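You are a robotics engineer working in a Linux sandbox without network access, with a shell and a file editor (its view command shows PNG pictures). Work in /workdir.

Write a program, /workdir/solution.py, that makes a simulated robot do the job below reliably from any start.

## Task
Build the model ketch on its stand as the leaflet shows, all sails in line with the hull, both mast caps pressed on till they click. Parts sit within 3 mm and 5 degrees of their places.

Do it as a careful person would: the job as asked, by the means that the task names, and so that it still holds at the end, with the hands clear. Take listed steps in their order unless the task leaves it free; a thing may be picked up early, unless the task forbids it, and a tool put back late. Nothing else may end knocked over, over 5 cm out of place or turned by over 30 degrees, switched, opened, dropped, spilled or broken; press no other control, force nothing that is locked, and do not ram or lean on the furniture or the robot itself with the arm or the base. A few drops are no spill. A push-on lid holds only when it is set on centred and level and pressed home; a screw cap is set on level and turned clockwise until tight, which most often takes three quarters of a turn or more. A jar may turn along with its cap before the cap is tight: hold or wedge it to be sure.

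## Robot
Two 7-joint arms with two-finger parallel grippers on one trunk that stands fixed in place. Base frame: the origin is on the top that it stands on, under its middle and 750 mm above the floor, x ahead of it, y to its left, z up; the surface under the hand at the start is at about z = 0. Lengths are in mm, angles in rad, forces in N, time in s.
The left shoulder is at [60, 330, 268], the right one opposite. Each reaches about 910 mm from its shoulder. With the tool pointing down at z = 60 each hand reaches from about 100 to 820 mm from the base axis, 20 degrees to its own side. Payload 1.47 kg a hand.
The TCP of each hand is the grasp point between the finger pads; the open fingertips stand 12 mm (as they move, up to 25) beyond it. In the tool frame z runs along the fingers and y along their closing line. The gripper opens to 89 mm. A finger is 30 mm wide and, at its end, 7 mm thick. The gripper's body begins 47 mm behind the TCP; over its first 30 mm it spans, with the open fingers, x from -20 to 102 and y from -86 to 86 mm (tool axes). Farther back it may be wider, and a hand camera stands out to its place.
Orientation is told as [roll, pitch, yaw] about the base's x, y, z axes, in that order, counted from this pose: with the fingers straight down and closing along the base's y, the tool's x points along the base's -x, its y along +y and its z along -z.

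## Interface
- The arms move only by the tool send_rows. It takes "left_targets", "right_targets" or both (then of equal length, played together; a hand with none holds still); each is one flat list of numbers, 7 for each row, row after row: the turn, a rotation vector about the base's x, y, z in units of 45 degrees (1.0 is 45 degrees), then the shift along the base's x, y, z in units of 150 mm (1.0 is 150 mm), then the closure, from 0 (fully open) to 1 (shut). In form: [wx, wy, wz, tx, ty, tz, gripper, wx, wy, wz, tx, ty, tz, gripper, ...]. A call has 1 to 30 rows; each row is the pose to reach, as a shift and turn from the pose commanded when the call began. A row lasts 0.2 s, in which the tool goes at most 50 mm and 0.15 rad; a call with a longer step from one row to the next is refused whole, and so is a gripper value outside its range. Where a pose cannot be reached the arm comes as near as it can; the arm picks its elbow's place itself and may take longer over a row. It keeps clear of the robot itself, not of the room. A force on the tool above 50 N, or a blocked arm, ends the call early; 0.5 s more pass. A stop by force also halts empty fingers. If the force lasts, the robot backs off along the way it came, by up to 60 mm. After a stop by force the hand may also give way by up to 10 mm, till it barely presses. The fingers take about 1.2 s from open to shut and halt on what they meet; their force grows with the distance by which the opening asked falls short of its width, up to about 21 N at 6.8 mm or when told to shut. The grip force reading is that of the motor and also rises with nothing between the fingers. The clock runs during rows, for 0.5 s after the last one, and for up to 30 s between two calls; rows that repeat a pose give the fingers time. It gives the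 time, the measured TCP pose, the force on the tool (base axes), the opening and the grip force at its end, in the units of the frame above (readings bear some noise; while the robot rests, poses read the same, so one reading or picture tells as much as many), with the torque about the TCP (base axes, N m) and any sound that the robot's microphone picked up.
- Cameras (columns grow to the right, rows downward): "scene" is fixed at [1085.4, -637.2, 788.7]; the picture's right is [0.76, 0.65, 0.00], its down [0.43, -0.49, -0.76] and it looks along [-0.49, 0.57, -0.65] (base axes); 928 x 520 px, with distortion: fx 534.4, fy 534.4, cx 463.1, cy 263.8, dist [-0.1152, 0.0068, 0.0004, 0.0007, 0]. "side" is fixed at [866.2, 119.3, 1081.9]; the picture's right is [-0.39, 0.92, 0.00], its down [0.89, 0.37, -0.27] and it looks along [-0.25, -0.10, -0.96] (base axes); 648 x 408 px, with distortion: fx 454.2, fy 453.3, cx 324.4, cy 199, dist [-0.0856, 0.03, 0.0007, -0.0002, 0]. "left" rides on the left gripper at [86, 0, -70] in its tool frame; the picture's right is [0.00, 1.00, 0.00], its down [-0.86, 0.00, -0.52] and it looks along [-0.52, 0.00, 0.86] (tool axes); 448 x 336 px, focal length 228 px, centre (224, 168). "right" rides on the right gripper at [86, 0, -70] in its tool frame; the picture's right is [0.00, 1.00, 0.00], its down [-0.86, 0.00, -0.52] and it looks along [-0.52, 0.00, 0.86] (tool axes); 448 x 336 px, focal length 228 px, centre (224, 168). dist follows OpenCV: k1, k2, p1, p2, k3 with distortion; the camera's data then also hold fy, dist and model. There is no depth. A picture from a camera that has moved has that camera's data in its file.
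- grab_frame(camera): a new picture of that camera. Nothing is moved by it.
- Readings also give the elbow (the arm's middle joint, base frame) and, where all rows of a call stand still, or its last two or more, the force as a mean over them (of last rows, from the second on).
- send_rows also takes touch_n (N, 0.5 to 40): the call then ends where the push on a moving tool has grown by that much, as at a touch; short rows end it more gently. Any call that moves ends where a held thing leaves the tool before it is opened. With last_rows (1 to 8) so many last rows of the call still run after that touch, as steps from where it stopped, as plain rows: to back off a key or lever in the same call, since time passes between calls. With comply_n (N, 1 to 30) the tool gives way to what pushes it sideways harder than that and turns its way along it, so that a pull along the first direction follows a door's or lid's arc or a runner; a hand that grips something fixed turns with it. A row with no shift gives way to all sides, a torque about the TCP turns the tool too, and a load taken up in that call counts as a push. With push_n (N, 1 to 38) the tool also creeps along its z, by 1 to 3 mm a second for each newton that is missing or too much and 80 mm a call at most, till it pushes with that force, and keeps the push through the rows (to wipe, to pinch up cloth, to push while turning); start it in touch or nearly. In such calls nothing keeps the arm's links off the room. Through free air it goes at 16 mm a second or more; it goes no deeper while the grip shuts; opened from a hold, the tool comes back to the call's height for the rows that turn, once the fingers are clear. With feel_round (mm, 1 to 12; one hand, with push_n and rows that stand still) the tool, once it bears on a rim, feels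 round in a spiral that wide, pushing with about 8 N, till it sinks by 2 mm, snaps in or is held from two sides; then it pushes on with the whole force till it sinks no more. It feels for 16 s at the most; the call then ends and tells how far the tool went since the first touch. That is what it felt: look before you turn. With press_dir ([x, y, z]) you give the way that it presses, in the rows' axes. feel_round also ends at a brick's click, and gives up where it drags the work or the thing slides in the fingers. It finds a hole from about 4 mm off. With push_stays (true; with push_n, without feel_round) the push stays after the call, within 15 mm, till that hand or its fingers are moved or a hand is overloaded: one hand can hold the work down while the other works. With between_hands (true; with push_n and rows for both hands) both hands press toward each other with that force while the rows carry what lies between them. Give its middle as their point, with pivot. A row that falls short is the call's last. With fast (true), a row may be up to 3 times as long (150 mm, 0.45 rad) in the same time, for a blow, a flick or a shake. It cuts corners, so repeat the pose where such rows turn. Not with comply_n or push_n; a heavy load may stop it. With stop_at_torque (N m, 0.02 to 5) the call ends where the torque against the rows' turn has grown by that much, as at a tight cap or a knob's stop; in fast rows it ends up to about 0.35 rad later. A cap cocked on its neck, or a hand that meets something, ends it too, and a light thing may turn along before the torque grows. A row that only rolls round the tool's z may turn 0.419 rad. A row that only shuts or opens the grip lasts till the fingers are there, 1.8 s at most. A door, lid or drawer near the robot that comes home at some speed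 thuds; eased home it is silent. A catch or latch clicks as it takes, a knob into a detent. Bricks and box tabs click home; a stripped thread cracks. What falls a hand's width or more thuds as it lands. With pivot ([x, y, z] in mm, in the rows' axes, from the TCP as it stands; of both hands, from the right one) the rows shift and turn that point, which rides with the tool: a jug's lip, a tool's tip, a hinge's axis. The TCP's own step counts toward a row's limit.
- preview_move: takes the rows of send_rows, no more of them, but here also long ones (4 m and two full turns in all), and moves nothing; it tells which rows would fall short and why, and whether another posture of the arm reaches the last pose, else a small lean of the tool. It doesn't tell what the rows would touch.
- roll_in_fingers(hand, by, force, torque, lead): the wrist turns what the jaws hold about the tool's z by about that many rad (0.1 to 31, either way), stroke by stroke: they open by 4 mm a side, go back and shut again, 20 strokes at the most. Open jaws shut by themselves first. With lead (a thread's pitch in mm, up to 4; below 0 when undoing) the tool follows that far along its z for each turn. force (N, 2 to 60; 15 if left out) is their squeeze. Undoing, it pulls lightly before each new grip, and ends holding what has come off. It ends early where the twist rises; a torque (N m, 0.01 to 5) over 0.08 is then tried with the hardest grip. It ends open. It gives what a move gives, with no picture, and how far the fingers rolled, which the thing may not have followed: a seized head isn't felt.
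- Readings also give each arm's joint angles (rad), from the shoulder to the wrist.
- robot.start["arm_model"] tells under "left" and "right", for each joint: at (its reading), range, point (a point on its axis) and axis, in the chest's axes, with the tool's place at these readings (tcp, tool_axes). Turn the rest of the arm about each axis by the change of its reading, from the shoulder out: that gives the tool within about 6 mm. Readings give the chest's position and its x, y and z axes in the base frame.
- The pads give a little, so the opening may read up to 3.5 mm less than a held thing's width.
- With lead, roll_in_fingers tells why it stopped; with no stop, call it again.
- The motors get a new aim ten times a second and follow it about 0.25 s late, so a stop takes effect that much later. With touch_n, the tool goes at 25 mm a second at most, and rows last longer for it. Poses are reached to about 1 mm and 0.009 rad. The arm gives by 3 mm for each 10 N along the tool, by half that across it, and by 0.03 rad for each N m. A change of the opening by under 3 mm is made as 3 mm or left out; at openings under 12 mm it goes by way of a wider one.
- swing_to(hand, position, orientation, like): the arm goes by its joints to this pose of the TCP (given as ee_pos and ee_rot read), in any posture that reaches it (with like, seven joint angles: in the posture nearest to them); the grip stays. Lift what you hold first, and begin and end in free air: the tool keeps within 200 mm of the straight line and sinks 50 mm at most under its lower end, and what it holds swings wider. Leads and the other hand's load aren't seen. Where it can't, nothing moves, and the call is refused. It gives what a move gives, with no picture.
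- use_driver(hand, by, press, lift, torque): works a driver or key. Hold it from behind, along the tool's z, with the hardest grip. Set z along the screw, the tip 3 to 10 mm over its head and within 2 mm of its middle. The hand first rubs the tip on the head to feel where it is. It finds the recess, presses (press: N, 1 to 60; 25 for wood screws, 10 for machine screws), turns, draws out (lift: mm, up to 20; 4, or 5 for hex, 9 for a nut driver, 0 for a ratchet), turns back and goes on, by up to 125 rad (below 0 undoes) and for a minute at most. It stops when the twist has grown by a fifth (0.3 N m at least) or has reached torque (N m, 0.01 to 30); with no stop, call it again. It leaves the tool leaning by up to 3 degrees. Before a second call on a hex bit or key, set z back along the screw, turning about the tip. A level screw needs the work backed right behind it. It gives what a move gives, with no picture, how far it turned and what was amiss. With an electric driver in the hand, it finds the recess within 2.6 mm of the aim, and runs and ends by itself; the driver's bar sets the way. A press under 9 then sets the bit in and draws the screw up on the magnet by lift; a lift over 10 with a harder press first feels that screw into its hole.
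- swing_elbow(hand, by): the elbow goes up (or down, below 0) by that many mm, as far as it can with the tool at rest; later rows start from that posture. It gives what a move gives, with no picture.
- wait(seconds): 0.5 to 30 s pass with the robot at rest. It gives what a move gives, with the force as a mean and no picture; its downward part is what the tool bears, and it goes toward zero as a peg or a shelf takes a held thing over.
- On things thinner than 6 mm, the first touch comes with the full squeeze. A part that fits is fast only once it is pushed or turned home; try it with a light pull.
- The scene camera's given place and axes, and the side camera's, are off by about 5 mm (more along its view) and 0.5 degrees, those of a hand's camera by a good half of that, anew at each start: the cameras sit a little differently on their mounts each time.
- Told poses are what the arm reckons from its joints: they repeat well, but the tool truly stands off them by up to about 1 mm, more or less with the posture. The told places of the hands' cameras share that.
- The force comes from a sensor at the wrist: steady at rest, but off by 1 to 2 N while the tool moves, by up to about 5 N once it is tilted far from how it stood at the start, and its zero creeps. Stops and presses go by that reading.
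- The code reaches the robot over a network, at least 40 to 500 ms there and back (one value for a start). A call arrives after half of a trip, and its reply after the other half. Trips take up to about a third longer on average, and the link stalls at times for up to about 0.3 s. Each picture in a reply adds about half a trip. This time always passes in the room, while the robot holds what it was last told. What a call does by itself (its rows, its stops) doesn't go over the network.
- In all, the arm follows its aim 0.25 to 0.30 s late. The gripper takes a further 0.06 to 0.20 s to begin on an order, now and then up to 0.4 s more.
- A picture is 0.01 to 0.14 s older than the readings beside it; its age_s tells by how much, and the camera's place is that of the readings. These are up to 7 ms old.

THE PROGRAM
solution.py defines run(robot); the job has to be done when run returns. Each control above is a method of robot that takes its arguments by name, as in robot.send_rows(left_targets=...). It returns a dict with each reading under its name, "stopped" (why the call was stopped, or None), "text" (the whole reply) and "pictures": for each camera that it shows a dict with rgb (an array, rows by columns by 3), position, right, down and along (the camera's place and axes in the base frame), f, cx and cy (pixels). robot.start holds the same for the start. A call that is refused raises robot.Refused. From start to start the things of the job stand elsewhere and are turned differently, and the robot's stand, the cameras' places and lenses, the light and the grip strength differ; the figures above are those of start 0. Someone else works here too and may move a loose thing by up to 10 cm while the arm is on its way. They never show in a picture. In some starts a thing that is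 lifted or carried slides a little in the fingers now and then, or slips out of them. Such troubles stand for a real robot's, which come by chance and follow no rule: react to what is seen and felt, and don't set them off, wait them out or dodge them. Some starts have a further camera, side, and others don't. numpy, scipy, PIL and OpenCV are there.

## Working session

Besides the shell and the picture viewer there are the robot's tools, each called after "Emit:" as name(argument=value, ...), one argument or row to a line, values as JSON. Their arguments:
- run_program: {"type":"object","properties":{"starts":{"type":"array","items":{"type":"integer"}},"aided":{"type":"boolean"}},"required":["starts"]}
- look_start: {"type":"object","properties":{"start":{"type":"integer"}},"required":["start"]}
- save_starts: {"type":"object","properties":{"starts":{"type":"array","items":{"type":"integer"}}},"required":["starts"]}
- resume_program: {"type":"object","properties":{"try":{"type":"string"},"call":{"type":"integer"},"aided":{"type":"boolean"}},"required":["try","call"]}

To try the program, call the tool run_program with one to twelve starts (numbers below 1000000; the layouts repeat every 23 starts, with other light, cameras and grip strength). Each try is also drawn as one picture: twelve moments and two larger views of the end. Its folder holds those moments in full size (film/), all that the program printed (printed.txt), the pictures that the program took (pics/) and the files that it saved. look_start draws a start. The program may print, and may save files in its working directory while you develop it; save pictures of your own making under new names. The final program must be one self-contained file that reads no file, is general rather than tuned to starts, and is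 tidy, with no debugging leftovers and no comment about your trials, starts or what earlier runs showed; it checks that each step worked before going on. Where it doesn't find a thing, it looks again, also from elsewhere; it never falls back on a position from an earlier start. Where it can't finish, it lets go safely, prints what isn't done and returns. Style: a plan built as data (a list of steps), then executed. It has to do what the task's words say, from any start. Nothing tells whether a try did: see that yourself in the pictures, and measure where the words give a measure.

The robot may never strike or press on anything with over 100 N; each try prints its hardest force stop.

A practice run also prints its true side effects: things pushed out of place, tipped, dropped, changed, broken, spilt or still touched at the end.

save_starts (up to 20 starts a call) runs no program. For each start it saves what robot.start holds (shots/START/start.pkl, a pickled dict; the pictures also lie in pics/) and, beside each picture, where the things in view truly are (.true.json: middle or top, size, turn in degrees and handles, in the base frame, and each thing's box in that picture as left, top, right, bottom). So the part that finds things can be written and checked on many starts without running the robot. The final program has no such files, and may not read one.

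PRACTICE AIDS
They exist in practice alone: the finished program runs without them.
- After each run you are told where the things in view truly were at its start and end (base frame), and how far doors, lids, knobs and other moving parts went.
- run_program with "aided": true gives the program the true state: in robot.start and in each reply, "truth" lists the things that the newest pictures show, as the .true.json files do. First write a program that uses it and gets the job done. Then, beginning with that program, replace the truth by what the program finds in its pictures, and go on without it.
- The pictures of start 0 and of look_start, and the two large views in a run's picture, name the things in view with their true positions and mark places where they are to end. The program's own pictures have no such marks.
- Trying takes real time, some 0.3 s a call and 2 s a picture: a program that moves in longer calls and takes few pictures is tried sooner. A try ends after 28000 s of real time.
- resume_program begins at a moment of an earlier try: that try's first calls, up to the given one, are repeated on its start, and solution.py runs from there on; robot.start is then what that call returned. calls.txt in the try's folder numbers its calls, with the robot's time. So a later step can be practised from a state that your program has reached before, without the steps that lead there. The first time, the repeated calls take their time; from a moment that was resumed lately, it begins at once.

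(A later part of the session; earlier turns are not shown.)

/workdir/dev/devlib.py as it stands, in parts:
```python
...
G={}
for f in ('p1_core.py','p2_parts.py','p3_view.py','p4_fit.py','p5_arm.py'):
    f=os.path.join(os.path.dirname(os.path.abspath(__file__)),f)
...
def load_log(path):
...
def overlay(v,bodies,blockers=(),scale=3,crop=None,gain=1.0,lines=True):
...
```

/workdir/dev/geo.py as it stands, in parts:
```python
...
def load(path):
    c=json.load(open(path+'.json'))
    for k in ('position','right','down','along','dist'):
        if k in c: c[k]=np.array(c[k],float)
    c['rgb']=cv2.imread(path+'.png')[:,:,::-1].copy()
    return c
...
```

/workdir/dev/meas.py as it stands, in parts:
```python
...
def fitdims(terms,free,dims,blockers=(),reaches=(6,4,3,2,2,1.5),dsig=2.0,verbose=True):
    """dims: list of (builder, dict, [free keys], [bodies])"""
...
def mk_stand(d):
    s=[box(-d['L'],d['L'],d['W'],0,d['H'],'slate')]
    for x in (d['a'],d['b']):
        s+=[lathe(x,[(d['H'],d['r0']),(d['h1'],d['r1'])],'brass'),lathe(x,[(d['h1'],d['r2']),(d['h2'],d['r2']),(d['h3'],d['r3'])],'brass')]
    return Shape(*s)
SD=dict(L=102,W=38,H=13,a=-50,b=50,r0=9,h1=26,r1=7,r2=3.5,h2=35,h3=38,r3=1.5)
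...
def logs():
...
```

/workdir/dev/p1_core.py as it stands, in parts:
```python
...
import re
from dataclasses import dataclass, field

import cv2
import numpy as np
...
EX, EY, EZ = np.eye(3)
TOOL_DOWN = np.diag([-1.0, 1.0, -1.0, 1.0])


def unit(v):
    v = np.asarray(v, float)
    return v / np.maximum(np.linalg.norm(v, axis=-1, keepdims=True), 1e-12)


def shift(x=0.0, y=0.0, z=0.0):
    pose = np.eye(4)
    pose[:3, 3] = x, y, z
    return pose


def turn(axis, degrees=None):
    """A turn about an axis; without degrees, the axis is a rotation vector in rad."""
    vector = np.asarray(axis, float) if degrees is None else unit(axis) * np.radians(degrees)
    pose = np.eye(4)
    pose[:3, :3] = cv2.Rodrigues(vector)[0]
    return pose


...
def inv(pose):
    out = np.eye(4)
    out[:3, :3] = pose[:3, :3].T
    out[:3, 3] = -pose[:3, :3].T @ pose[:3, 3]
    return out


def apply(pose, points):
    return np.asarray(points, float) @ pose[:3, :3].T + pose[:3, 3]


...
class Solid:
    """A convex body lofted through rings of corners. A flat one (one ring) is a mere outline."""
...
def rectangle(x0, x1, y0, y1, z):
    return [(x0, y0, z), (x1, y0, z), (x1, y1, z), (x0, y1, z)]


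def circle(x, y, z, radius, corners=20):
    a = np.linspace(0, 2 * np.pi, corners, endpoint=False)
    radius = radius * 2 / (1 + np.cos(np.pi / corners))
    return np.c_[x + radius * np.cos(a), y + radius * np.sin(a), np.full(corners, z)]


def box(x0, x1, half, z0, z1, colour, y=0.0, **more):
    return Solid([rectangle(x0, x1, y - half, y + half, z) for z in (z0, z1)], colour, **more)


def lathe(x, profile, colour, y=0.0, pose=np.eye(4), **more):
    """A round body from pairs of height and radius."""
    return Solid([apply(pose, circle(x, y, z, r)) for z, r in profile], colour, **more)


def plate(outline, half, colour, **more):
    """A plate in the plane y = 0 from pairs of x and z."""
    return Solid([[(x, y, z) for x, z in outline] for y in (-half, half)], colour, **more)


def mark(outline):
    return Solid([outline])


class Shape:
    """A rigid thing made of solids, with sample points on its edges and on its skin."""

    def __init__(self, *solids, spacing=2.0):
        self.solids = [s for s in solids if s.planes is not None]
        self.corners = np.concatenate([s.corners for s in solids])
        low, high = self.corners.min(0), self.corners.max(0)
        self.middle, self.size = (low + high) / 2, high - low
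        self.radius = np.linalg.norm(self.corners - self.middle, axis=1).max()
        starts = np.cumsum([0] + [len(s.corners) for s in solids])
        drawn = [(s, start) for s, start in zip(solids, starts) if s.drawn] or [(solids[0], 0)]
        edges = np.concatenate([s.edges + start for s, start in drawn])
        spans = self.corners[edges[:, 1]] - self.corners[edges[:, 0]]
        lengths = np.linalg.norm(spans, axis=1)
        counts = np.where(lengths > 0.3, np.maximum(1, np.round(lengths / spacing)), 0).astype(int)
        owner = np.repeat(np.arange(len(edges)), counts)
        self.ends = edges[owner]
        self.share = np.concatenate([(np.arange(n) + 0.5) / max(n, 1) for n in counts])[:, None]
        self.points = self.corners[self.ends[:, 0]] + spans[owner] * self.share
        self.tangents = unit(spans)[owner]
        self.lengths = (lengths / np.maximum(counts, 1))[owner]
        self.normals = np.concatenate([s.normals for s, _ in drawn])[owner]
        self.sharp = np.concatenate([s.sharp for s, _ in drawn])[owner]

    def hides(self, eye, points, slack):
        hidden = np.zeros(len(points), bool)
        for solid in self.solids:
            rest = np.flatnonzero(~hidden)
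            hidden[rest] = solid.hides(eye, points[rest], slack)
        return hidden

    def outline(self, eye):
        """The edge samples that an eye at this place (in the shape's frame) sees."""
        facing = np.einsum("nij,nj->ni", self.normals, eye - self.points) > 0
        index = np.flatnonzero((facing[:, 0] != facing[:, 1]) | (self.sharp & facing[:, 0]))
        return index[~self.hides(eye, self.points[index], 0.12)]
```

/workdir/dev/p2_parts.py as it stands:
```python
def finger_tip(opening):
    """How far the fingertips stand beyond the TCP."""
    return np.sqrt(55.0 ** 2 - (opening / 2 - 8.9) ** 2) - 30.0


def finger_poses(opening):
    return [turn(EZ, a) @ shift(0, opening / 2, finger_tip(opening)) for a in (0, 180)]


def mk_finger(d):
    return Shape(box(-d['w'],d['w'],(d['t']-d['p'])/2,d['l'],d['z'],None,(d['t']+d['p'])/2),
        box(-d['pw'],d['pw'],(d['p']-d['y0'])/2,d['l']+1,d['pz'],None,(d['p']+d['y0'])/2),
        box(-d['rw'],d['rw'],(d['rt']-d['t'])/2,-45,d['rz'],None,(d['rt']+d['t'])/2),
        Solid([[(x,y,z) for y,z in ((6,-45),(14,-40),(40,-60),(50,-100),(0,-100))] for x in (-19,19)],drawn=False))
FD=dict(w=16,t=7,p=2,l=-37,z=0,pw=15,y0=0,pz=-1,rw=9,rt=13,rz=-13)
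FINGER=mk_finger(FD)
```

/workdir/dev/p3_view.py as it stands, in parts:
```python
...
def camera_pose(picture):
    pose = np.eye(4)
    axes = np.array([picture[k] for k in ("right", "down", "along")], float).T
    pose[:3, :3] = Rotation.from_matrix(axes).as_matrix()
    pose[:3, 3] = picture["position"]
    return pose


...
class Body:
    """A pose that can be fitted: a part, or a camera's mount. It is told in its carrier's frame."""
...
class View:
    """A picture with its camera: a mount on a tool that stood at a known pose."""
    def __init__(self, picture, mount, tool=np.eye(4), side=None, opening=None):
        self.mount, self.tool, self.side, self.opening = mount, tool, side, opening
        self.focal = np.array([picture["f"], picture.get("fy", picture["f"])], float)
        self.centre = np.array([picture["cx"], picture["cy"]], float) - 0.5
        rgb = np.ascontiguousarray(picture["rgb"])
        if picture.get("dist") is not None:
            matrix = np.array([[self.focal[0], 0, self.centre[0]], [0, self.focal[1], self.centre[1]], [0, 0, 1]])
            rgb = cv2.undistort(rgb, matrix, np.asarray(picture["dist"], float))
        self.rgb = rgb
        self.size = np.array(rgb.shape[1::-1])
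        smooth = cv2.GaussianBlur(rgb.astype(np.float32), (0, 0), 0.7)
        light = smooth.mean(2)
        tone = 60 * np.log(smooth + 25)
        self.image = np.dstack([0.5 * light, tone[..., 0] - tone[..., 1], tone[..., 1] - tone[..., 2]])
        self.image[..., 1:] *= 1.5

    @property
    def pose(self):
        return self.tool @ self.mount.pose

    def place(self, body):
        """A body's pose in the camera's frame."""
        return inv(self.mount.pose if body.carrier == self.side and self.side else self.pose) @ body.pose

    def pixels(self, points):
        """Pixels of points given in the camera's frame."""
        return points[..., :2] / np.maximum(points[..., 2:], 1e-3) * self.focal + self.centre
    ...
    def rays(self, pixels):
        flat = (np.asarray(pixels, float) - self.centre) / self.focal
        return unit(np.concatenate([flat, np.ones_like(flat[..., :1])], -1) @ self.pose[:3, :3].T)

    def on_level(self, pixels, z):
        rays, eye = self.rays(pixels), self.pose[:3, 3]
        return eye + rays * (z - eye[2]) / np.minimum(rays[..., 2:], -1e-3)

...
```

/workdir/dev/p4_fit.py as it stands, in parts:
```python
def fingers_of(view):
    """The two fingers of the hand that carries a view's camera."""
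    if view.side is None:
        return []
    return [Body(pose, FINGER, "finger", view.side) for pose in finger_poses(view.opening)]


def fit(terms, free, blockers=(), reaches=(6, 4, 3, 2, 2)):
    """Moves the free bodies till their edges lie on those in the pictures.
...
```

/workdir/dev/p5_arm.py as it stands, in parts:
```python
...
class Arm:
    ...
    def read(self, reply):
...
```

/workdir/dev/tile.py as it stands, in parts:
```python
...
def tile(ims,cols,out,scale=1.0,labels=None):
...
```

View /workdir/v/a.png

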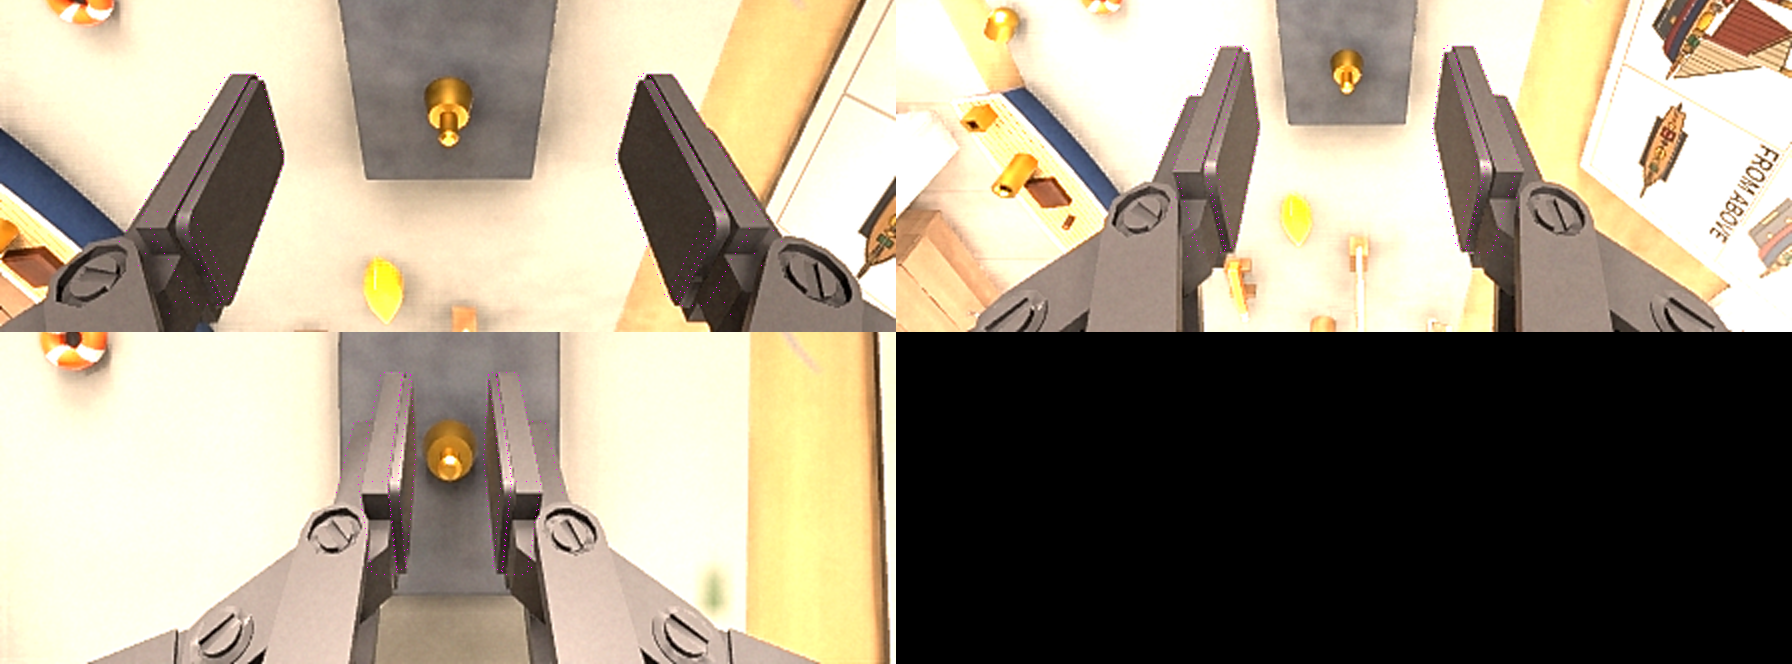

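```bash
cd /workdir/dev && cat > m9.py <<'E'
from meas import *
def variant(v,k):
    sm=cv2.GaussianBlur(v.rgb.astype(np.float32),(0,0),0.7)
    if k=='rgb': v.image=sm*.4
    if k=='lin': v.image=cv2.GaussianBlur((v.rgb.astype(np.float32)/128)**2.2*40,(0,0),.7)
    if k=='opp': v.image=np.dstack([.5*sm.mean(2),.8*(sm[...,0]-sm[...,1]),.8*(sm[...,1]-sm[...,2])])
MM=pickle.load(open('mounts8.pkl','rb'))
for k in ('old','rgb','lin','opp'):
  print('==',k)
  for path,mm in zip(('009_start0','010_start2','010_start3','010_start4'),MM):
    SD2=dict(SD)
    L,V,M=load_log(f'../runs/{path}/log.pkl')
    for s in M: M[s].pose=mm[s].copy()
    B=L[0]['B']; st=Body(shift(*B+(-50,-15,0))@turn(EZ,90),mk_stand(SD2),'stand')
    vs=[v for v,e in zip(V,L) if e['tag']=='stand']
    for v in vs: variant(v,k)
    for side in M:
        t=[(v,st) for v in vs if v.side==side]
        fitdims(t,{st:[2,2,.01,.01,.01,1],M[side]:[2,2,2,.3,.3,.3]},[(mk_stand,SD2,['L','W','H','r0','r2','h3'],[st])],reaches=(4,3,2,2,1.5),verbose=False)
        d=dict(FD,z=-2.9,pz=-1.8,rw=8.3,rz=-12.5,rt=13.4);fs=[(v,f) for v in vs if v.side==side for f in fingers_of(v)]
        fitdims(fs,{},[(mk_finger,d,['w','t','z','pw','y0','pz','rw','rt','rz'],[f for v,f in fs])],reaches=(3,2,2),verbose=False)
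        print(M[side].pose[:3,3],' '.join('%s=%.2f'%(a,SD2[a]) for a in ['L','W','H','r0','r2','h3']),'|',' '.join('%s=%.1f'%(a,d[a]) for a in ['w','t','z','pw','y0','pz','rw','rt','rz']))
E
time python3 m9.py
```

```text
== old
[ 85.74  -0.13 -71.58] L=99.15 W=39.60 H=17.08 r0=9.30 r2=3.46 h3=41.77 | w=16.2 t=7.0 z=-3.2 pw=15.1 y0=-0.0 pz=-2.0 rw=8.6 rt=13.3 rz=-12.9
[ 91.22  -1.32 -72.41] L=99.29 W=39.70 H=17.14 r0=9.38 r2=3.44 h3=42.04 | w=16.0 t=7.2 z=-3.1 pw=15.3 y0=0.0 pz=-2.0 rw=8.0 rt=13.5 rz=-12.2
[ 88.35  -2.23 -71.49] L=99.70 W=39.56 H=16.91 r0=8.90 r2=3.43 h3=41.93 | w=16.0 t=7.0 z=-1.9 pw=15.0 y0=0.1 pz=-2.1 rw=8.4 rt=13.4 rz=-11.4
[ 86.76  -2.45 -72.69] L=99.44 W=39.61 H=17.39 r0=9.35 r2=3.35 h3=41.84 | w=16.0 t=6.9 z=-3.2 pw=14.7 y0=0.0 pz=-1.8 rw=7.8 rt=13.9 rz=-11.9
[ 84.71   1.11 -66.69] L=99.51 W=39.69 H=16.64 r0=8.95 r2=3.21 h3=41.92 | w=15.9 t=7.0 z=-2.5 pw=14.5 y0=0.1 pz=-1.2 rw=7.9 rt=13.7 rz=-11.7
[ 83.2    1.99 -66.17] L=99.26 W=39.63 H=17.51 r0=9.17 r2=3.33 h3=42.44 | w=16.1 t=6.9 z=-3.2 pw=14.6 y0=0.1 pz=-1.8 rw=8.2 rt=13.7 rz=-12.4
[ 85.95   1.12 -66.92] L=99.31 W=39.62 H=16.83 r0=8.95 r2=3.39 h3=41.68 | w=15.6 t=7.2 z=-3.1 pw=14.9 y0=-0.1 pz=-2.0 rw=7.5 rt=13.6 rz=-12.2
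[ 84.47   1.45 -67.42] L=99.15 W=39.44 H=17.17 r0=8.73 r2=3.16 h3=42.04 | w=16.3 t=6.9 z=-2.9 pw=14.7 y0=0.3 pz=-1.5 rw=8.6 rt=13.5 rz=-12.5
== rgb
[ 86.08  -0.09 -71.9 ] L=99.17 W=39.57 H=17.57 r0=9.78 r2=3.45 h3=42.21 | w=16.0 t=7.3 z=-3.0 pw=15.3 y0=-0.0 pz=-2.3 rw=7.8 rt=13.5 rz=-12.1
[ 91.41  -1.31 -72.56] L=99.25 W=39.64 H=17.54 r0=9.80 r2=3.45 h3=42.26 | w=15.7 t=7.3 z=-2.9 pw=15.4 y0=0.0 pz=-1.9 rw=8.1 rt=13.5 rz=-12.4
[ 88.49  -2.15 -71.43] L=99.66 W=39.47 H=17.14 r0=9.61 r2=3.40 h3=41.95 | w=16.1 t=7.0 z=-1.9 pw=14.9 y0=0.1 pz=-1.9 rw=8.6 rt=13.4 rz=-11.5
[ 87.05  -2.45 -72.77] L=99.40 W=39.53 H=17.74 r0=9.80 r2=3.36 h3=41.92 | w=16.3 t=6.9 z=-3.3 pw=14.8 y0=0.1 pz=-1.8 rw=8.1 rt=13.9 rz=-12.2
[ 85.1    1.08 -66.97] L=99.66 W=39.74 H=16.83 r0=9.57 r2=3.30 h3=42.02 | w=16.2 t=6.9 z=-2.8 pw=14.6 y0=0.2 pz=-1.4 rw=8.2 rt=13.7 rz=-11.9
[ 83.31   2.01 -66.18] L=99.09 W=39.52 H=17.88 r0=9.76 r2=3.38 h3=42.44 | w=16.1 t=6.9 z=-3.3 pw=14.7 y0=0.1 pz=-1.8 rw=8.2 rt=13.7 rz=-12.5
[ 86.38   1.05 -67.09] L=99.22 W=39.55 H=17.31 r0=9.65 r2=3.38 h3=41.80 | w=15.7 t=7.0 z=-3.1 pw=14.6 y0=-0.1 pz=-2.0 rw=7.7 rt=13.7 rz=-12.2
[ 84.72   1.48 -67.68] L=99.10 W=39.40 H=17.64 r0=9.62 r2=3.21 h3=42.16 | w=16.5 t=6.9 z=-3.3 pw=14.7 y0=0.3 pz=-1.6 rw=8.7 rt=13.6 rz=-12.8
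== lin
[ 85.86  -0.07 -72.18] L=99.71 W=39.86 H=16.92 r0=9.59 r2=3.46 h3=42.20 | w=16.1 t=7.2 z=-3.4 pw=15.2 y0=-0.1 pz=-2.2 rw=8.1 rt=13.4 rz=-12.5
[ 91.31  -1.35 -72.69] L=99.46 W=39.82 H=17.03 r0=9.67 r2=3.45 h3=42.26 | w=16.2 t=7.0 z=-3.3 pw=15.0 y0=0.1 pz=-1.8 rw=8.4 rt=13.4 rz=-12.6
[ 88.66  -2.19 -71.57] L=99.79 W=39.56 H=17.11 r0=9.76 r2=3.37 h3=41.75 | w=16.4 t=6.9 z=-2.1 pw=14.8 y0=0.1 pz=-1.9 rw=8.8 rt=13.6 rz=-11.5
[ 86.98  -2.43 -72.92] L=99.55 W=39.65 H=17.52 r0=9.77 r2=3.35 h3=41.92 | w=16.2 t=6.9 z=-3.4 pw=14.7 y0=0.1 pz=-1.9 rw=8.0 rt=14.0 rz=-12.1
[ 84.89   1.05 -67.32] L=99.82 W=39.95 H=16.56 r0=9.71 r2=3.44 h3=41.67 | w=16.1 t=7.0 z=-2.7 pw=14.7 y0=0.1 pz=-1.5 rw=8.1 rt=13.8 rz=-11.8
[ 83.29   1.96 -66.38] L=99.31 W=39.67 H=17.64 r0=9.81 r2=3.43 h3=42.43 | w=16.2 t=6.9 z=-3.3 pw=14.7 y0=0.1 pz=-1.9 rw=8.2 rt=13.8 rz=-12.5
[ 86.14   1.1  -67.34] L=99.56 W=39.75 H=16.98 r0=9.66 r2=3.44 h3=41.69 | w=15.6 t=7.0 z=-3.2 pw=15.0 y0=-0.1 pz=-2.0 rw=7.4 rt=13.9 rz=-12.1
[ 84.85   1.45 -67.87] L=99.26 W=39.50 H=17.74 r0=9.95 r2=3.37 h3=41.93 | w=16.6 t=7.0 z=-3.1 pw=14.7 y0=0.3 pz=-1.6 rw=9.2 rt=13.5 rz=-13.0
== opp
[ 85.91  -0.11 -71.94] L=99.25 W=39.62 H=17.40 r0=9.63 r2=3.44 h3=42.03 | w=16.1 t=7.1 z=-3.3 pw=15.2 y0=-0.1 pz=-2.2 rw=8.4 rt=13.3 rz=-12.8
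[ 91.41  -1.32 -72.57] L=99.29 W=39.66 H=17.43 r0=9.73 r2=3.45 h3=42.16 | w=15.8 t=7.3 z=-2.9 pw=15.4 y0=0.0 pz=-1.9 rw=8.1 rt=13.5 rz=-12.3
[ 88.4   -2.25 -71.52] L=99.65 W=39.52 H=17.13 r0=9.41 r2=3.38 h3=41.83 | w=16.0 t=7.0 z=-1.9 pw=15.0 y0=0.1 pz=-2.1 rw=8.5 rt=13.4 rz=-11.6
[ 87.02  -2.45 -72.76] L=99.45 W=39.55 H=17.64 r0=9.72 r2=3.38 h3=41.85 | w=16.2 t=6.9 z=-3.3 pw=14.7 y0=0.1 pz=-1.8 rw=8.0 rt=13.9 rz=-12.1
[ 84.88   1.09 -67.14] L=99.68 W=39.81 H=16.66 r0=9.38 r2=3.34 h3=41.90 | w=16.1 t=6.9 z=-2.8 pw=14.6 y0=0.2 pz=-1.5 rw=8.0 rt=13.7 rz=-11.9
[ 83.26   2.   -66.21] L=99.14 W=39.55 H=17.77 r0=9.64 r2=3.38 h3=42.41 | w=16.1 t=6.9 z=-3.3 pw=14.6 y0=0.1 pz=-1.9 rw=8.2 rt=13.7 rz=-12.5
[ 86.17   1.07 -67.12] L=99.34 W=39.59 H=17.11 r0=9.37 r2=3.36 h3=41.72 | w=15.6 t=7.1 z=-3.1 pw=14.8 y0=-0.1 pz=-2.1 rw=7.6 rt=13.7 rz=-12.3
[ 84.67   1.46 -67.69] L=99.18 W=39.45 H=17.46 r0=9.39 r2=3.23 h3=42.11 | w=16.5 t=6.9 z=-3.3 pw=14.7 y0=0.3 pz=-1.6 rw=8.8 rt=13.5 rz=-12.8
real	0m17.570s
user	0m17.542s
sys	0m0.182s
```

```bash
cd /workdir/dev && python3 - <<'E'
s=open('p3_view.py').read()
a=s.index("        light = smooth.mean(2)");b=s.index("\n    @property\n    def pose")
s=s[:a]+"        self.image = smooth @ np.float32([[0.17, 0.8, 0], [0.17, -0.8, 0.8], [0.17, 0, -0.8]])\n"+s[b:]
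open('p3_view.py','w').write(s)
s=open('p2_parts.py').read()
s=s.replace("FD=dict(w=16,t=7,p=2,l=-37,z=0,pw=15,y0=0,pz=-1,rw=9,rt=13,rz=-13)","FD=dict(w=16,t=7,p=2,l=-37,z=-3.1,pw=14.8,y0=0,pz=-1.9,rw=8.2,rt=13.6,rz=-12.2)")
open('p2_parts.py','w').write(s)
E
cat > m10.py <<'E'
from meas import *
MM=pickle.load(open('mounts8.pkl','rb'))
SD2=dict(SD,L=99.4,W=39.6,H=17.4)
MS=[3,3,3,.35,.35,.35]
for path,mm in zip(('009_start0','010_start2','010_start3','010_start4'),MM):
    L,V,M=load_log(f'../runs/{path}/log.pkl')
    for side in M:
        told=M[side].pose.copy();m=M[side]
        B=L[0]['B']; S0=shift(*B+(-50,-15,0))@turn(EZ,90); st=Body(S0,mk_stand(SD2),'stand')
        vs=[v for v,e in zip(V,L) if e['tag']=='stand' and v.side==side]
        def F(ii): return [(vs[i],f) for i in ii for f in fingers_of(vs[i])]
        def run(fi,si):
            m.pose=told.copy();st.pose=S0
            fit(F(fi),{m:MS},reaches=(10,7,5,3,2,2))
            if si: fit(F(fi)+[(vs[i],st) for i in si],{m:MS,st:[2,2,1,.01,.01,1]},reaches=(4,3,2,2))
            return m.pose.copy()
        ref=run(range(10),range(10));o=[st.pose[2,3].round(1)]
        for fi,si in (((0,2),()),((0,1,2),(0,1,2)),((0,2,6),(0,2,6)),((0,2,6,9),(0,2,6,9))):
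            e=run(fi,si)@inv(ref); o.append('%s %s'%(e[:3,3].round(1),(apply(e,[0,0,100])-[0,0,100]).round(1)))
        print(*o,sep=' | ')
E
python3 m10.py
```

```text
10.6 | [ 0.  -0.1  1.3] [ 0.2 -0.4  1.3] | [ 0.  -0.1  1.1] [ 0.2 -0.4  1.1] | [-0.1  0.   2.4] [-0.4  0.1  2.4] | [-0.1  0.   1.1] [-0.2  0.1  1.1]
11.1 | [-4.1 -0.1  2.3] [-4.7  0.3  2.3] | [ 0.4 -0.1  0.3] [0.2 0.5 0.3] | [-3.3  0.2  0.3] [-3.2 -0.   0.3] | [-3.2  0.2  0.1] [-2.9 -0.   0.1]
11.5 | [-0.2  0.   0.9] [-0.8  0.3  0.9] | [-0.1  0.   0.8] [-0.3  0.7  0.8] | [-0.1 -0.1  0.9] [-0.1 -0.2  0.9] | [-0.1 -0.1  0.8] [-0.1 -0.2  0.8]
10.6 | [-0.3  0.4  0.9] [-0.5  0.8  0.9] | [ 0.  -0.  -0.1] [ 0.2 -0.  -0.1] | [-0.1 -0.   0. ] [-0.1  0.   0. ] | [-0. -0.  0.] [-0.1  0.   0. ]
11.2 | [-0.5 -1.  -2.2] [-1.2 -2.  -2.2] | [-0.1 -0.  -0.2] [-0.3 -0.2 -0.2] | [-0.7 -0.7 -1. ] [-0.3 -0.2 -1. ] | [-0.6 -1.  -2.1] [ 0.2 -1.6 -2.1]
10.7 | [ 0.2 -0.6 -1.1] [ 0.2 -1.7 -1.1] | [ 0.5  0.4 -1.1] [-0.1  0.6 -1.1] | [ 0.2 -0.4 -0. ] [ 1.7 -0.  -0. ] | [ 0.2 -0.4  0. ] [ 1.2 -0.1  0. ]
10.7 | [ 0.  -0.2 -0.9] [ 0.6 -0.3 -0.9] | [-0.   0.   0.3] [0.2 0.2 0.3] | [-0.1  0.   0.1] [-0.1 -0.1  0.1] | [-0.  -0.  -0.1] [-0.1 -0.  -0.1]
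11.9 | [-1.4 -0.   0.1] [-1.3 -1.7  0.1] | [-0.5  0.2  1. ] [-0.2 -0.3  1. ] | [ 0.1 -0.3  0.3] [ 0.2 -1.   0.3] | [-1.3  0.1  0.4] [-0.8 -1.5  0.4]
```

```bash
cd /workdir/dev && python3 - <<'E'
from devlib import *
ims=[]
for s in (2,5,28,3):
    st=pickle.load(open(f'../shots/{s}/start.pkl','rb'));p=st['pictures']['scene'];v=View(p,Body(camera_pose(p)))
    m=[t for t in json.load(open(f'../shots/{s}/pics/000_scene.true.json'))['things'] if t['name']=='long mast'][0]['centre']
    print(m,st['left_elbow'])
    ims.append(cv2.resize(p['rgb'][:,:,::-1],None,fx=.8,fy=.8))
tile(ims,2,'../v/a.png')
E
```

```text
[525.0, 245.0, 109.0] [17.9, 380.2, 558.0]
[675.0, 295.0, 109.0] [27.3, 381.2, 559.0]
[675.0, 295.0, 109.0] [11.9, 464.0, 528.9]
[575.0, 245.0, 109.0] [22.1, 418.1, 550.1]
```

View /workdir/v/a.png

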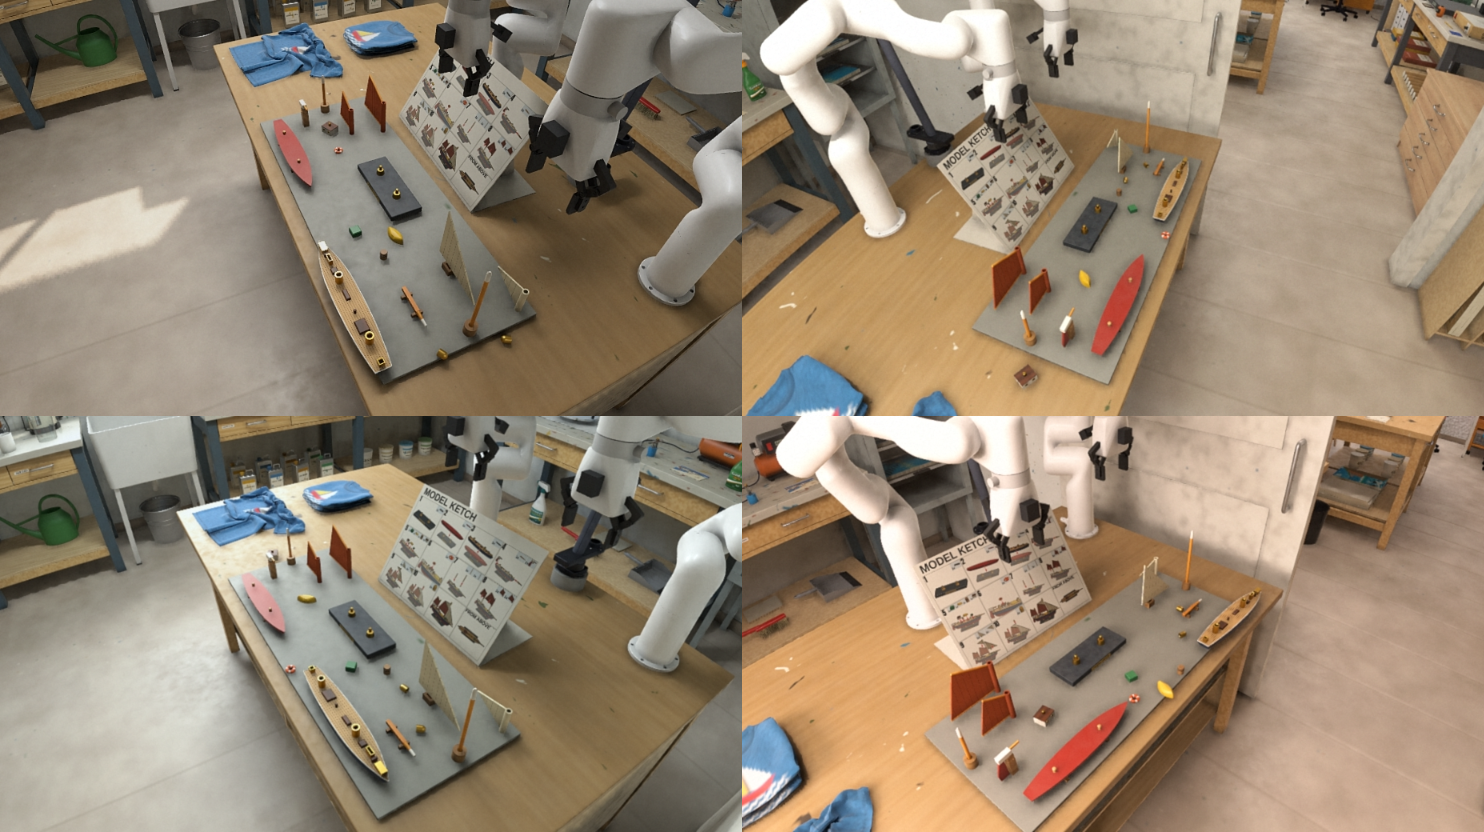

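```bash
cd /workdir/dev && python3 - <<'E'
from devlib import *
def view(s):
    st=pickle.load(open(f'../shots/{s}/start.pkl','rb'));p=st['pictures']['scene'];return p,View(p,Body(camera_pose(p)))
def und(p,px):
    K=np.array([[p['f'],0,p['cx']],[0,p['fy'],p['cy']],[0,0,1]]);return cv2.undistortPoints(np.array([[px]],float),K,np.array(p['dist']),P=K)[0,0]
p,v=view(3)
print('wall corner on floor',v.on_level(und(p,((1255-742)/.8,(706-416)/.8)),-750),'table corner',v.on_level(und(p,((1283-742)/.8,(588-416)/.8)),0))
p,v=view(5)
print('table corner',v.on_level(und(p,((1222-742)/.8,(140)/.8)),0))
p,v=view(2)
print('table edge',v.on_level(und(p,(660/.8,340/.8)),0), 'wall foot',v.on_level(und(p,(700/.8,370/.8)),-750))
L,V,M=load_log('../runs/009_start0/log.pkl')
print(V[20].on_level([(180,266),(300,266)],0),V[20].pose[:3,3])
for i in (20,): 
    for px in ((184,275),(178,330)): 
        r=V[i].rays(px);print(V[i].pose[:3,3],r)
E
```

```text
wall corner on floor [ 795.59  648.26 -750.  ] table corner [802.28 469.05   0.  ]
table corner [927.73 481.86   0.  ]
table edge [191.91 428.52   0.  ] wall foot [-504.5   484.26 -750.  ]
[[692.09 547.38   0.  ]
 [440.49 548.14   0.  ]] [598.2  77.7 225.1]
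[598.2  77.7 225.1] [ 0.16  0.9  -0.4 ]
[598.2  77.7 225.1] [ 0.17  0.96 -0.23]
```

```bash
cd /workdir/dev && cp p2_parts.py p2_old.py && python3 - <<'E'
s=open('p1_core.py').read()
a=s.index("class Shape:")
s=s[:a]+'''class Shape:
    """A rigid thing made of solids, with sample points on its edges and on its skin."""

    def __init__(self, *solids, spacing=2.0):
        self.solids, self.spacing = [s for s in solids if s.planes is not None], spacing
        self.planes = np.concatenate([s.planes for s in self.solids])
        self.first_planes = np.cumsum([0] + [len(s.planes) for s in self.solids[:-1]])
        self.corners = np.concatenate([s.corners for s in solids])
        low, high = self.corners.min(0), self.corners.max(0)
        self.middle, self.size = (low + high) / 2, high - low
        self.radius = np.linalg.norm(self.corners - self.middle, axis=1).max()
        starts = np.cumsum([0] + [len(s.corners) for s in solids])
        drawn = [(s, start) for s, start in zip(solids, starts) if s.drawn]
        edges = np.concatenate([s.edges + start for s, start in drawn])
        spans = self.corners[edges[:, 1]] - self.corners[edges[:, 0]]
        lengths = np.linalg.norm(spans, axis=1)
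        counts = np.where(lengths > 0.3, np.maximum(1, np.round(lengths / spacing)), 0).astype(int)
        owner = np.repeat(np.arange(len(edges)), counts)
        self.ends = edges[owner]
        self.share = np.concatenate([(np.arange(n) + 0.5) / max(n, 1) for n in counts])[:, None]
        self.points = self.corners[self.ends[:, 0]] + spans[owner] * self.share
        self.tangents = unit(spans)[owner]
        self.lengths = (lengths / np.maximum(counts, 1))[owner]
        self.normals = np.concatenate([s.normals for s, _ in drawn])[owner]
        self.sharp = np.concatenate([s.sharp for s, _ in drawn])[owner]

    @cached_property
    def skin(self):
        """Points all over the surface, and the solid that each belongs to."""
        pitch, points, owners = 1.5 * self.spacing, [], []
        for k, solid in enumerate(self.solids):
            found = [solid.corners]
            for triangle in solid.corners[ConvexHull(solid.corners).simplices]:
                n = int(np.ptp(triangle, axis=0).max() / pitch * 1.5) + 1
                i, j = np.triu_indices(n + 1)
                found.append(np.c_[i, j - i, n - j] @ triangle / n)
            found = np.concatenate(found)
            found = found[np.unique(np.floor(found / pitch), axis=0, return_index=True)[1]]
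            points.append(found)
            owners.append(np.full(len(found), k))
        return np.concatenate(points), np.concatenate(owners)

    def distance(self, points):
        """How near the nearest of the points comes to the shape (below 0: inside)."""
        points = points[(np.abs(points - self.middle) < self.size / 2 + FAR).all(1)]
        if not len(points):
            return FAR
        heights = self.planes[:, :3] @ points.T + self.planes[:, 3:]
        return min(FAR, np.maximum.reduceat(heights, self.first_planes).min())

    def hides(self, eye, points, slack):
        hidden = np.zeros(len(points), bool)
        for solid in self.solids:
            rest = np.flatnonzero(~hidden)
            hidden[rest] = solid.hides(eye, points[rest], slack)
        return hidden

    def outline(self, eye):
        """The edge samples that an eye at this place (in the shape's frame) sees."""
        facing = np.einsum("nij,nj->ni", self.normals, eye - self.points) > 0
        index = np.flatnonzero((facing[:, 0] != facing[:, 1]) | (self.sharp & facing[:, 0]))
        return index[~self.hides(eye, self.points[index], 0.12)]
'''
s=s.replace("from dataclasses import dataclass, field\n","from dataclasses import dataclass, field\nfrom functools import cached_property\n")
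s=s.replace("TOOL_DOWN = np.diag([-1.0, 1.0, -1.0, 1.0])\n","TOOL_DOWN = np.diag([-1.0, 1.0, -1.0, 1.0])\nFAR = 20.0  # clearances are not told apart beyond this\n")
open('p1_core.py','w').write(s)
E
cat > p2_parts.py <<'E'


# ---------------------------------------------------------------- the hand

def finger_tip(opening):
    """How far the fingertips stand beyond the TCP."""
    return np.sqrt(55.0 ** 2 - (opening / 2 - 8.9) ** 2) - 30.0


def finger_poses(opening):
    return [turn(EZ, a) @ shift(0, opening / 2, finger_tip(opening)) for a in (0, 180)]


FINGER = Shape(box(-16, 16, 2.5, -37, -3.1, None, 4.5), box(-14.8, 14.8, 1, -36, -1.9, None, 1),
               box(-8.2, 8.2, 3.3, -45, -12.2, None, 10.3),
               Solid([[(x, y, z) for y, z in ((4, -40), (14, -37), (51, -59), (43, -85), (0, -85))] for x in (-18, 18)],
                     drawn=False))
FINGER_BULK = Shape(box(-15.5, 15.5, 3.5, -45, 0, None, 3.5), *FINGER.solids[2:])
PALM = Shape(Solid([rectangle(-24, 24, -50, 50, -45), rectangle(-38, 38, -50, 50, -150)]),
             lathe(0, [(-292, 38), (-150, 38)], None),
             plate([(72, -80), (94, -60), (108, -84), (86, -101)], 15, None),
             plate([(36, -115), (78, -86), (86, -96), (36, -128)], 6, None), spacing=20)


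# ---------------------------------------------------------------- the kit (x to the bow, z up, as built)

@dataclass
class Pinch:
    """Where the pads may bear on a part, and how wide it is there."""
    point: tuple
    width: float
    across: tuple = (0, 1, 0)
    cost: float = 0.0


@dataclass(eq=False)
class Kind:
    """What is known of a part."""
    shape: Shape
    pinches: list = ()
    symmetry: int = 1  # how many turns about its z leave it the same
    entry: float = 0.0  # how far it travels from first meeting its seat till it is home
    way: tuple = (0, 0, -1)  # the direction of that travel
    holder: np.ndarray = None  # its pose in the tray's holder, if it comes in one
    draw: float = 0.0  # how far it has to be drawn up to be clear of that holder
    skews: tuple = (0,)  # by how many degrees the jaws may sit askew on it


def waterline(stern, bow, beam, transom, stem, z):
    u = np.linspace(-1, 1, 21)
    half = np.where(u < 0, beam - (beam - transom) * np.abs(u) ** 2.25, beam - (beam - stem) * np.abs(u) ** 2.6)
    side = np.c_[np.interp(u, (-1, 1), (stern, bow)), -half, np.full(21, z)]
    return np.r_[side, side[::-1] * (1, -1, 1)]


def lens(length, width, z):
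    u = np.linspace(-1, 1, 13)
    side = np.c_[u * length, -0.3 - width * (1 - np.abs(u) ** 2.2), np.full(13, z)]
    return np.r_[side, side[::-1] * (1, -1, 1)]


def mast(height):
    shape = Shape(lathe(0, [(0, 1.7), (4, 3.85), (height - 24, 3.85)], "orange"),
                  lathe(0, [(height - 24, 3.85), (height - 4, 3.85), (height, 1.7)], "white"))
    return shape, [Pinch((0, 0, height - 20), 7.7), Pinch((0, 0, height - 50), 7.7, cost=0.5)]


def sail(height, sheet, colour):
    shape = Shape(lathe(0, [(0, 6.8), (height, 6.8)], colour), mark(circle(0, 0, height, 4.3)), plate(sheet, 1.6, colour))
    return shape, [Pinch((0, 0, height - 12), 13.6), Pinch((0, 0, height - 30), 13.6, cost=0.3)]


def hull_pinches(z, width):
    return [Pinch((x, 0, z), width, cost=abs(x) / 30) for x in (0, -30, 25)]


ROUND = 24
LYING = turn(EY, 90)
RED_TOP = (-142, 154, 27, 11.9, 0.4)
RED_HULL = Shape(
    Solid([waterline(-125, 115, 9, 4, 0.4, 0), waterline(-137, 148, 23.5, 10, 0.4, 15), waterline(*RED_TOP, 25)],
          "red", drawn=False),
    mark(waterline(*RED_TOP, 25)), *[lathe(x, [(25, 3.9), (33.7, 3.9)], "brass") for x in (-70, 60)], spacing=3)
BLUE_HULL = Shape(
    Solid([waterline(*RED_TOP, -22), waterline(-155.3, 163.6, 29.2, 16.9, 2.2, 0)], "deck"),
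    box(-148.5, -137.5, 5.5, 0, 12.5, "brass"), mark(rectangle(-147.3, -138.7, -4.3, 4.3, 12.5)),
    *[lathe(x, [(0, 7.8), (24, 7.8)], "brass") for x in (-95, 50)], *[mark(circle(x, 0, 24, 5.5)) for x in (-95, 50)],
    box(-76, -48, 11, 0, 4, "teak"), lathe(-29, [(0, 2.9), (8.4, 2.9)], "teak"), box(1, 25, 5, 0, 4, "teak"),
    box(69, 83, 7, 0, 4, "teak"), box(93, 113, 4, 0, 16, "brass"), box(116, 120, 6, 0, 10.3, "brass"),
    box(128, 152, 6.5, 0, 10.4, "brass"), spacing=2.5)
RUDDER = Shape(
    box(-3, 3, 3, 0, 14.6, "orange"), box(-27.5, 7.9, 5.9, 14.6, 26, "white"), box(7.9, 31.4, 1.8, 21.4, 25.2, "orange"),
    plate([(-22.6, 14.6), (-34.7, -24.4), (-32.6, -41.3), (-11.7, -41.3), (-11.7, 14.6)], 1.9, "tan"))
BOWSPRIT = Shape(
    Solid([apply(LYING, rectangle(-w, w, -w, w, z)) for z, w in ((0, 2.7), (2, 4), (61, 4))], "orange"),
    lathe(0, [(61, 3.8), (79, 3)], "orange", pose=LYING), lathe(0, [(79, 3), (94.5, 2.5)], "white", pose=LYING))
CABIN = Shape(box(-18.3, 18.3, 15.4, 0, 19.4, "teak"), lathe(0, [(19.4, 3.2), (28, 3.2)], "brass"))
HATCH = Shape(Solid([rectangle(-w, w, -w, w, z) for z, w in ((0, 10.9), (11.8, 10.9), (14, 9.8))], "green"))
DINGHY = Shape(Solid([lens(26.4, 11.2, 0), lens(26, 10.9, 8), lens(22.9, 8.2, 13), lens(20.5, 0.4, 17)], "yellow"))
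CASK = Shape(lathe(0, [(0, 7.5), (6, 7.7), (14, 7.7), (20, 7.5)], "oak"))
BUOY = Shape(lathe(0, [(4.2 * (1 - np.cos(a)), 7.7 + 4.2 * np.sin(a)) for a in np.linspace(0, np.pi, 7)], "buoy"),
             mark(circle(0, 0, 8.4, 4)))
CAP = Shape(lathe(0, [(0, 7.1), (13.1, 7.1), (15.7, 6), (17.6, 4), (18.5, 2.4)], "brass"),
            mark(circle(0, 0, 0, 5.8)[::-1]))
FORESAIL = Shape(box(-8, 8, 2, 0, 21, "canvas"), plate([(-39.4, 23), (99.5, 17), (-39.3, 151.1)], 1.5, "canvas"))

KINDS = {
    "red hull": Kind(RED_HULL, hull_pinches(22, 54), entry=12, skews=(0, -8, 8, -16, 16, -24, 24)),
    "blue hull": Kind(BLUE_HULL, hull_pinches(-3, 57.8), entry=9, skews=(0, -8, 8, -16, 16, -24, 24)),
    "rudder": Kind(RUDDER, [Pinch((-8, 0, 21), 11.8)], entry=12.5, holder=shift(-335, -100, 45), draw=15),
    "bowsprit": Kind(BOWSPRIT, [Pinch((54, 0, 1), 8)], entry=32, way=(-1, 0, 0), holder=shift(277, -100, 14)),
    "cask": Kind(CASK, [Pinch((0, 0, 12), 15.4), Pinch((0, 0, 16), 15.4, cost=1)], ROUND, entry=8.4),
    "cabin": Kind(CABIN, [Pinch((0, 0, 11), 30.8), Pinch((0, 0, 11), 36.6, EX, 1)], 2, entry=5),
    "dinghy": Kind(DINGHY, [Pinch((0, 0, 7), 23.5), Pinch((0, 0, 6), 53, EX, 2)], 2, entry=5),
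    "hatch": Kind(HATCH, [Pinch((0, 0, 8), 21.8)], 4, entry=5),
    "lifebuoy": Kind(BUOY, [Pinch((0, 0, 4.2), 23.8)], ROUND, entry=9),
    "short mast": Kind(*mast(120), ROUND, entry=24, holder=shift(-380, -25, 0), draw=24),
    "long mast": Kind(*mast(196), ROUND, entry=24, holder=shift(410, -25, 0), draw=24),
    "small sail": Kind(*sail(80, [(-6, 11), (-83.5, 12.7), (-56.3, 106.5), (-6, 80)], "tan"), entry=96,
                       holder=shift(-245, 5, 0), draw=80),
    "large sail": Kind(*sail(94, [(-6, 12.4), (-127.6, 15), (-90, 132), (-6, 93)], "tan"), entry=172,
                       holder=shift(-220, 90, 0), draw=94),
    "topsail": Kind(*sail(63, [(-6, 3.3), (-84.1, 41), (-6, 62)], "canvas"), entry=78, holder=shift(410, 90, 0), draw=63),
    "foresail": Kind(FORESAIL, [Pinch((x, 0, z), 3) for x, z in ((15, 80), (35, 60), (-5, 100))], entry=16,
                     holder=shift(270, 10, 0), draw=16),
    "cap": Kind(CAP, [Pinch((0, 0, 8), 14.2)], ROUND, entry=12),
}

BOARD_HEIGHT = 11.0
BOARD = Shape(box(-405, 435, 170, -BOARD_HEIGHT, 0, "grey", -50), spacing=8)
STAND = Shape(box(-99.5, 99.5, 39.6, 0, 17.3, "slate"),
              *[lathe(x, [(17.3, 9.6), (30, 7.7)], "brass") for x in (-45, 45)],
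              *[lathe(x, [(30, 3.4), (40.5, 3.4), (42, 2.2)], "brass") for x in (-45, 45)], spacing=3)
HOLDERS = Shape(
    *[lathe(x, [(0, 13), (24, 13)], "teak", -25) for x in (-380, 410)], box(-342.8, -327.2, 7.6, 0, 57, "teak", -100),
    box(256.7, 283.3, 7.4, 0, 16, "teak", 10), *[box(x - 3, x + 3, 11, 0, 10, "teak", -100) for x in (291, 335)],
    *[lathe(x, [(0, 3.8), (height, 3.8)], "teak", y, drawn=False)
      for x, y, height in ((-245, 5, 60), (-220, 90, 60), (410, 90, 50))])
LEAFLET = Shape(plate([(0, 0), (-130, 256), (-132, 255), (-3, 0)], 205, "white"), spacing=8)
E
python3 - <<'E'
from meas import *
import time
D=logs();L7,V7,M7=D[7]
S=shift(500,-65,11)@turn(EZ,90)
bs=[Body(S,x,'tray') for x in (BOARD,STAND,HOLDERS)]+[Body(S@k.holder,k.shape,n) for n,k in KINDS.items() if k.holder is not None]
L,V,M=load_log('../runs/009_start0/log.pkl')
for s,p in pickle.load(open('mounts8.pkl','rb'))[0].items(): M[s].pose=p
tile([overlay(V[i],bs,scale=2,gain=1.2) for i in (21,24,25,23)],2,'../v/a.png')
t=time.time();print({n:len(k.shape.skin[0]) for n,k in KINDS.items()},len(LEAFLET.skin[0]),len(BOARD.skin[0]),time.time()-t)
E
```

```text
{'red hull': 1730, 'blue hull': 3939, 'rudder': 562, 'bowsprit': 378, 'cask': 164, 'cabin': 624, 'dinghy': 376, 'hatch': 212, 'lifebuoy': 148, 'short mast': 496, 'long mast': 796, 'small sail': 1892, 'large sail': 3192, 'topsail': 1070, 'foresail': 2260, 'cap': 141} 1188 4260 0.4893507957458496
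```

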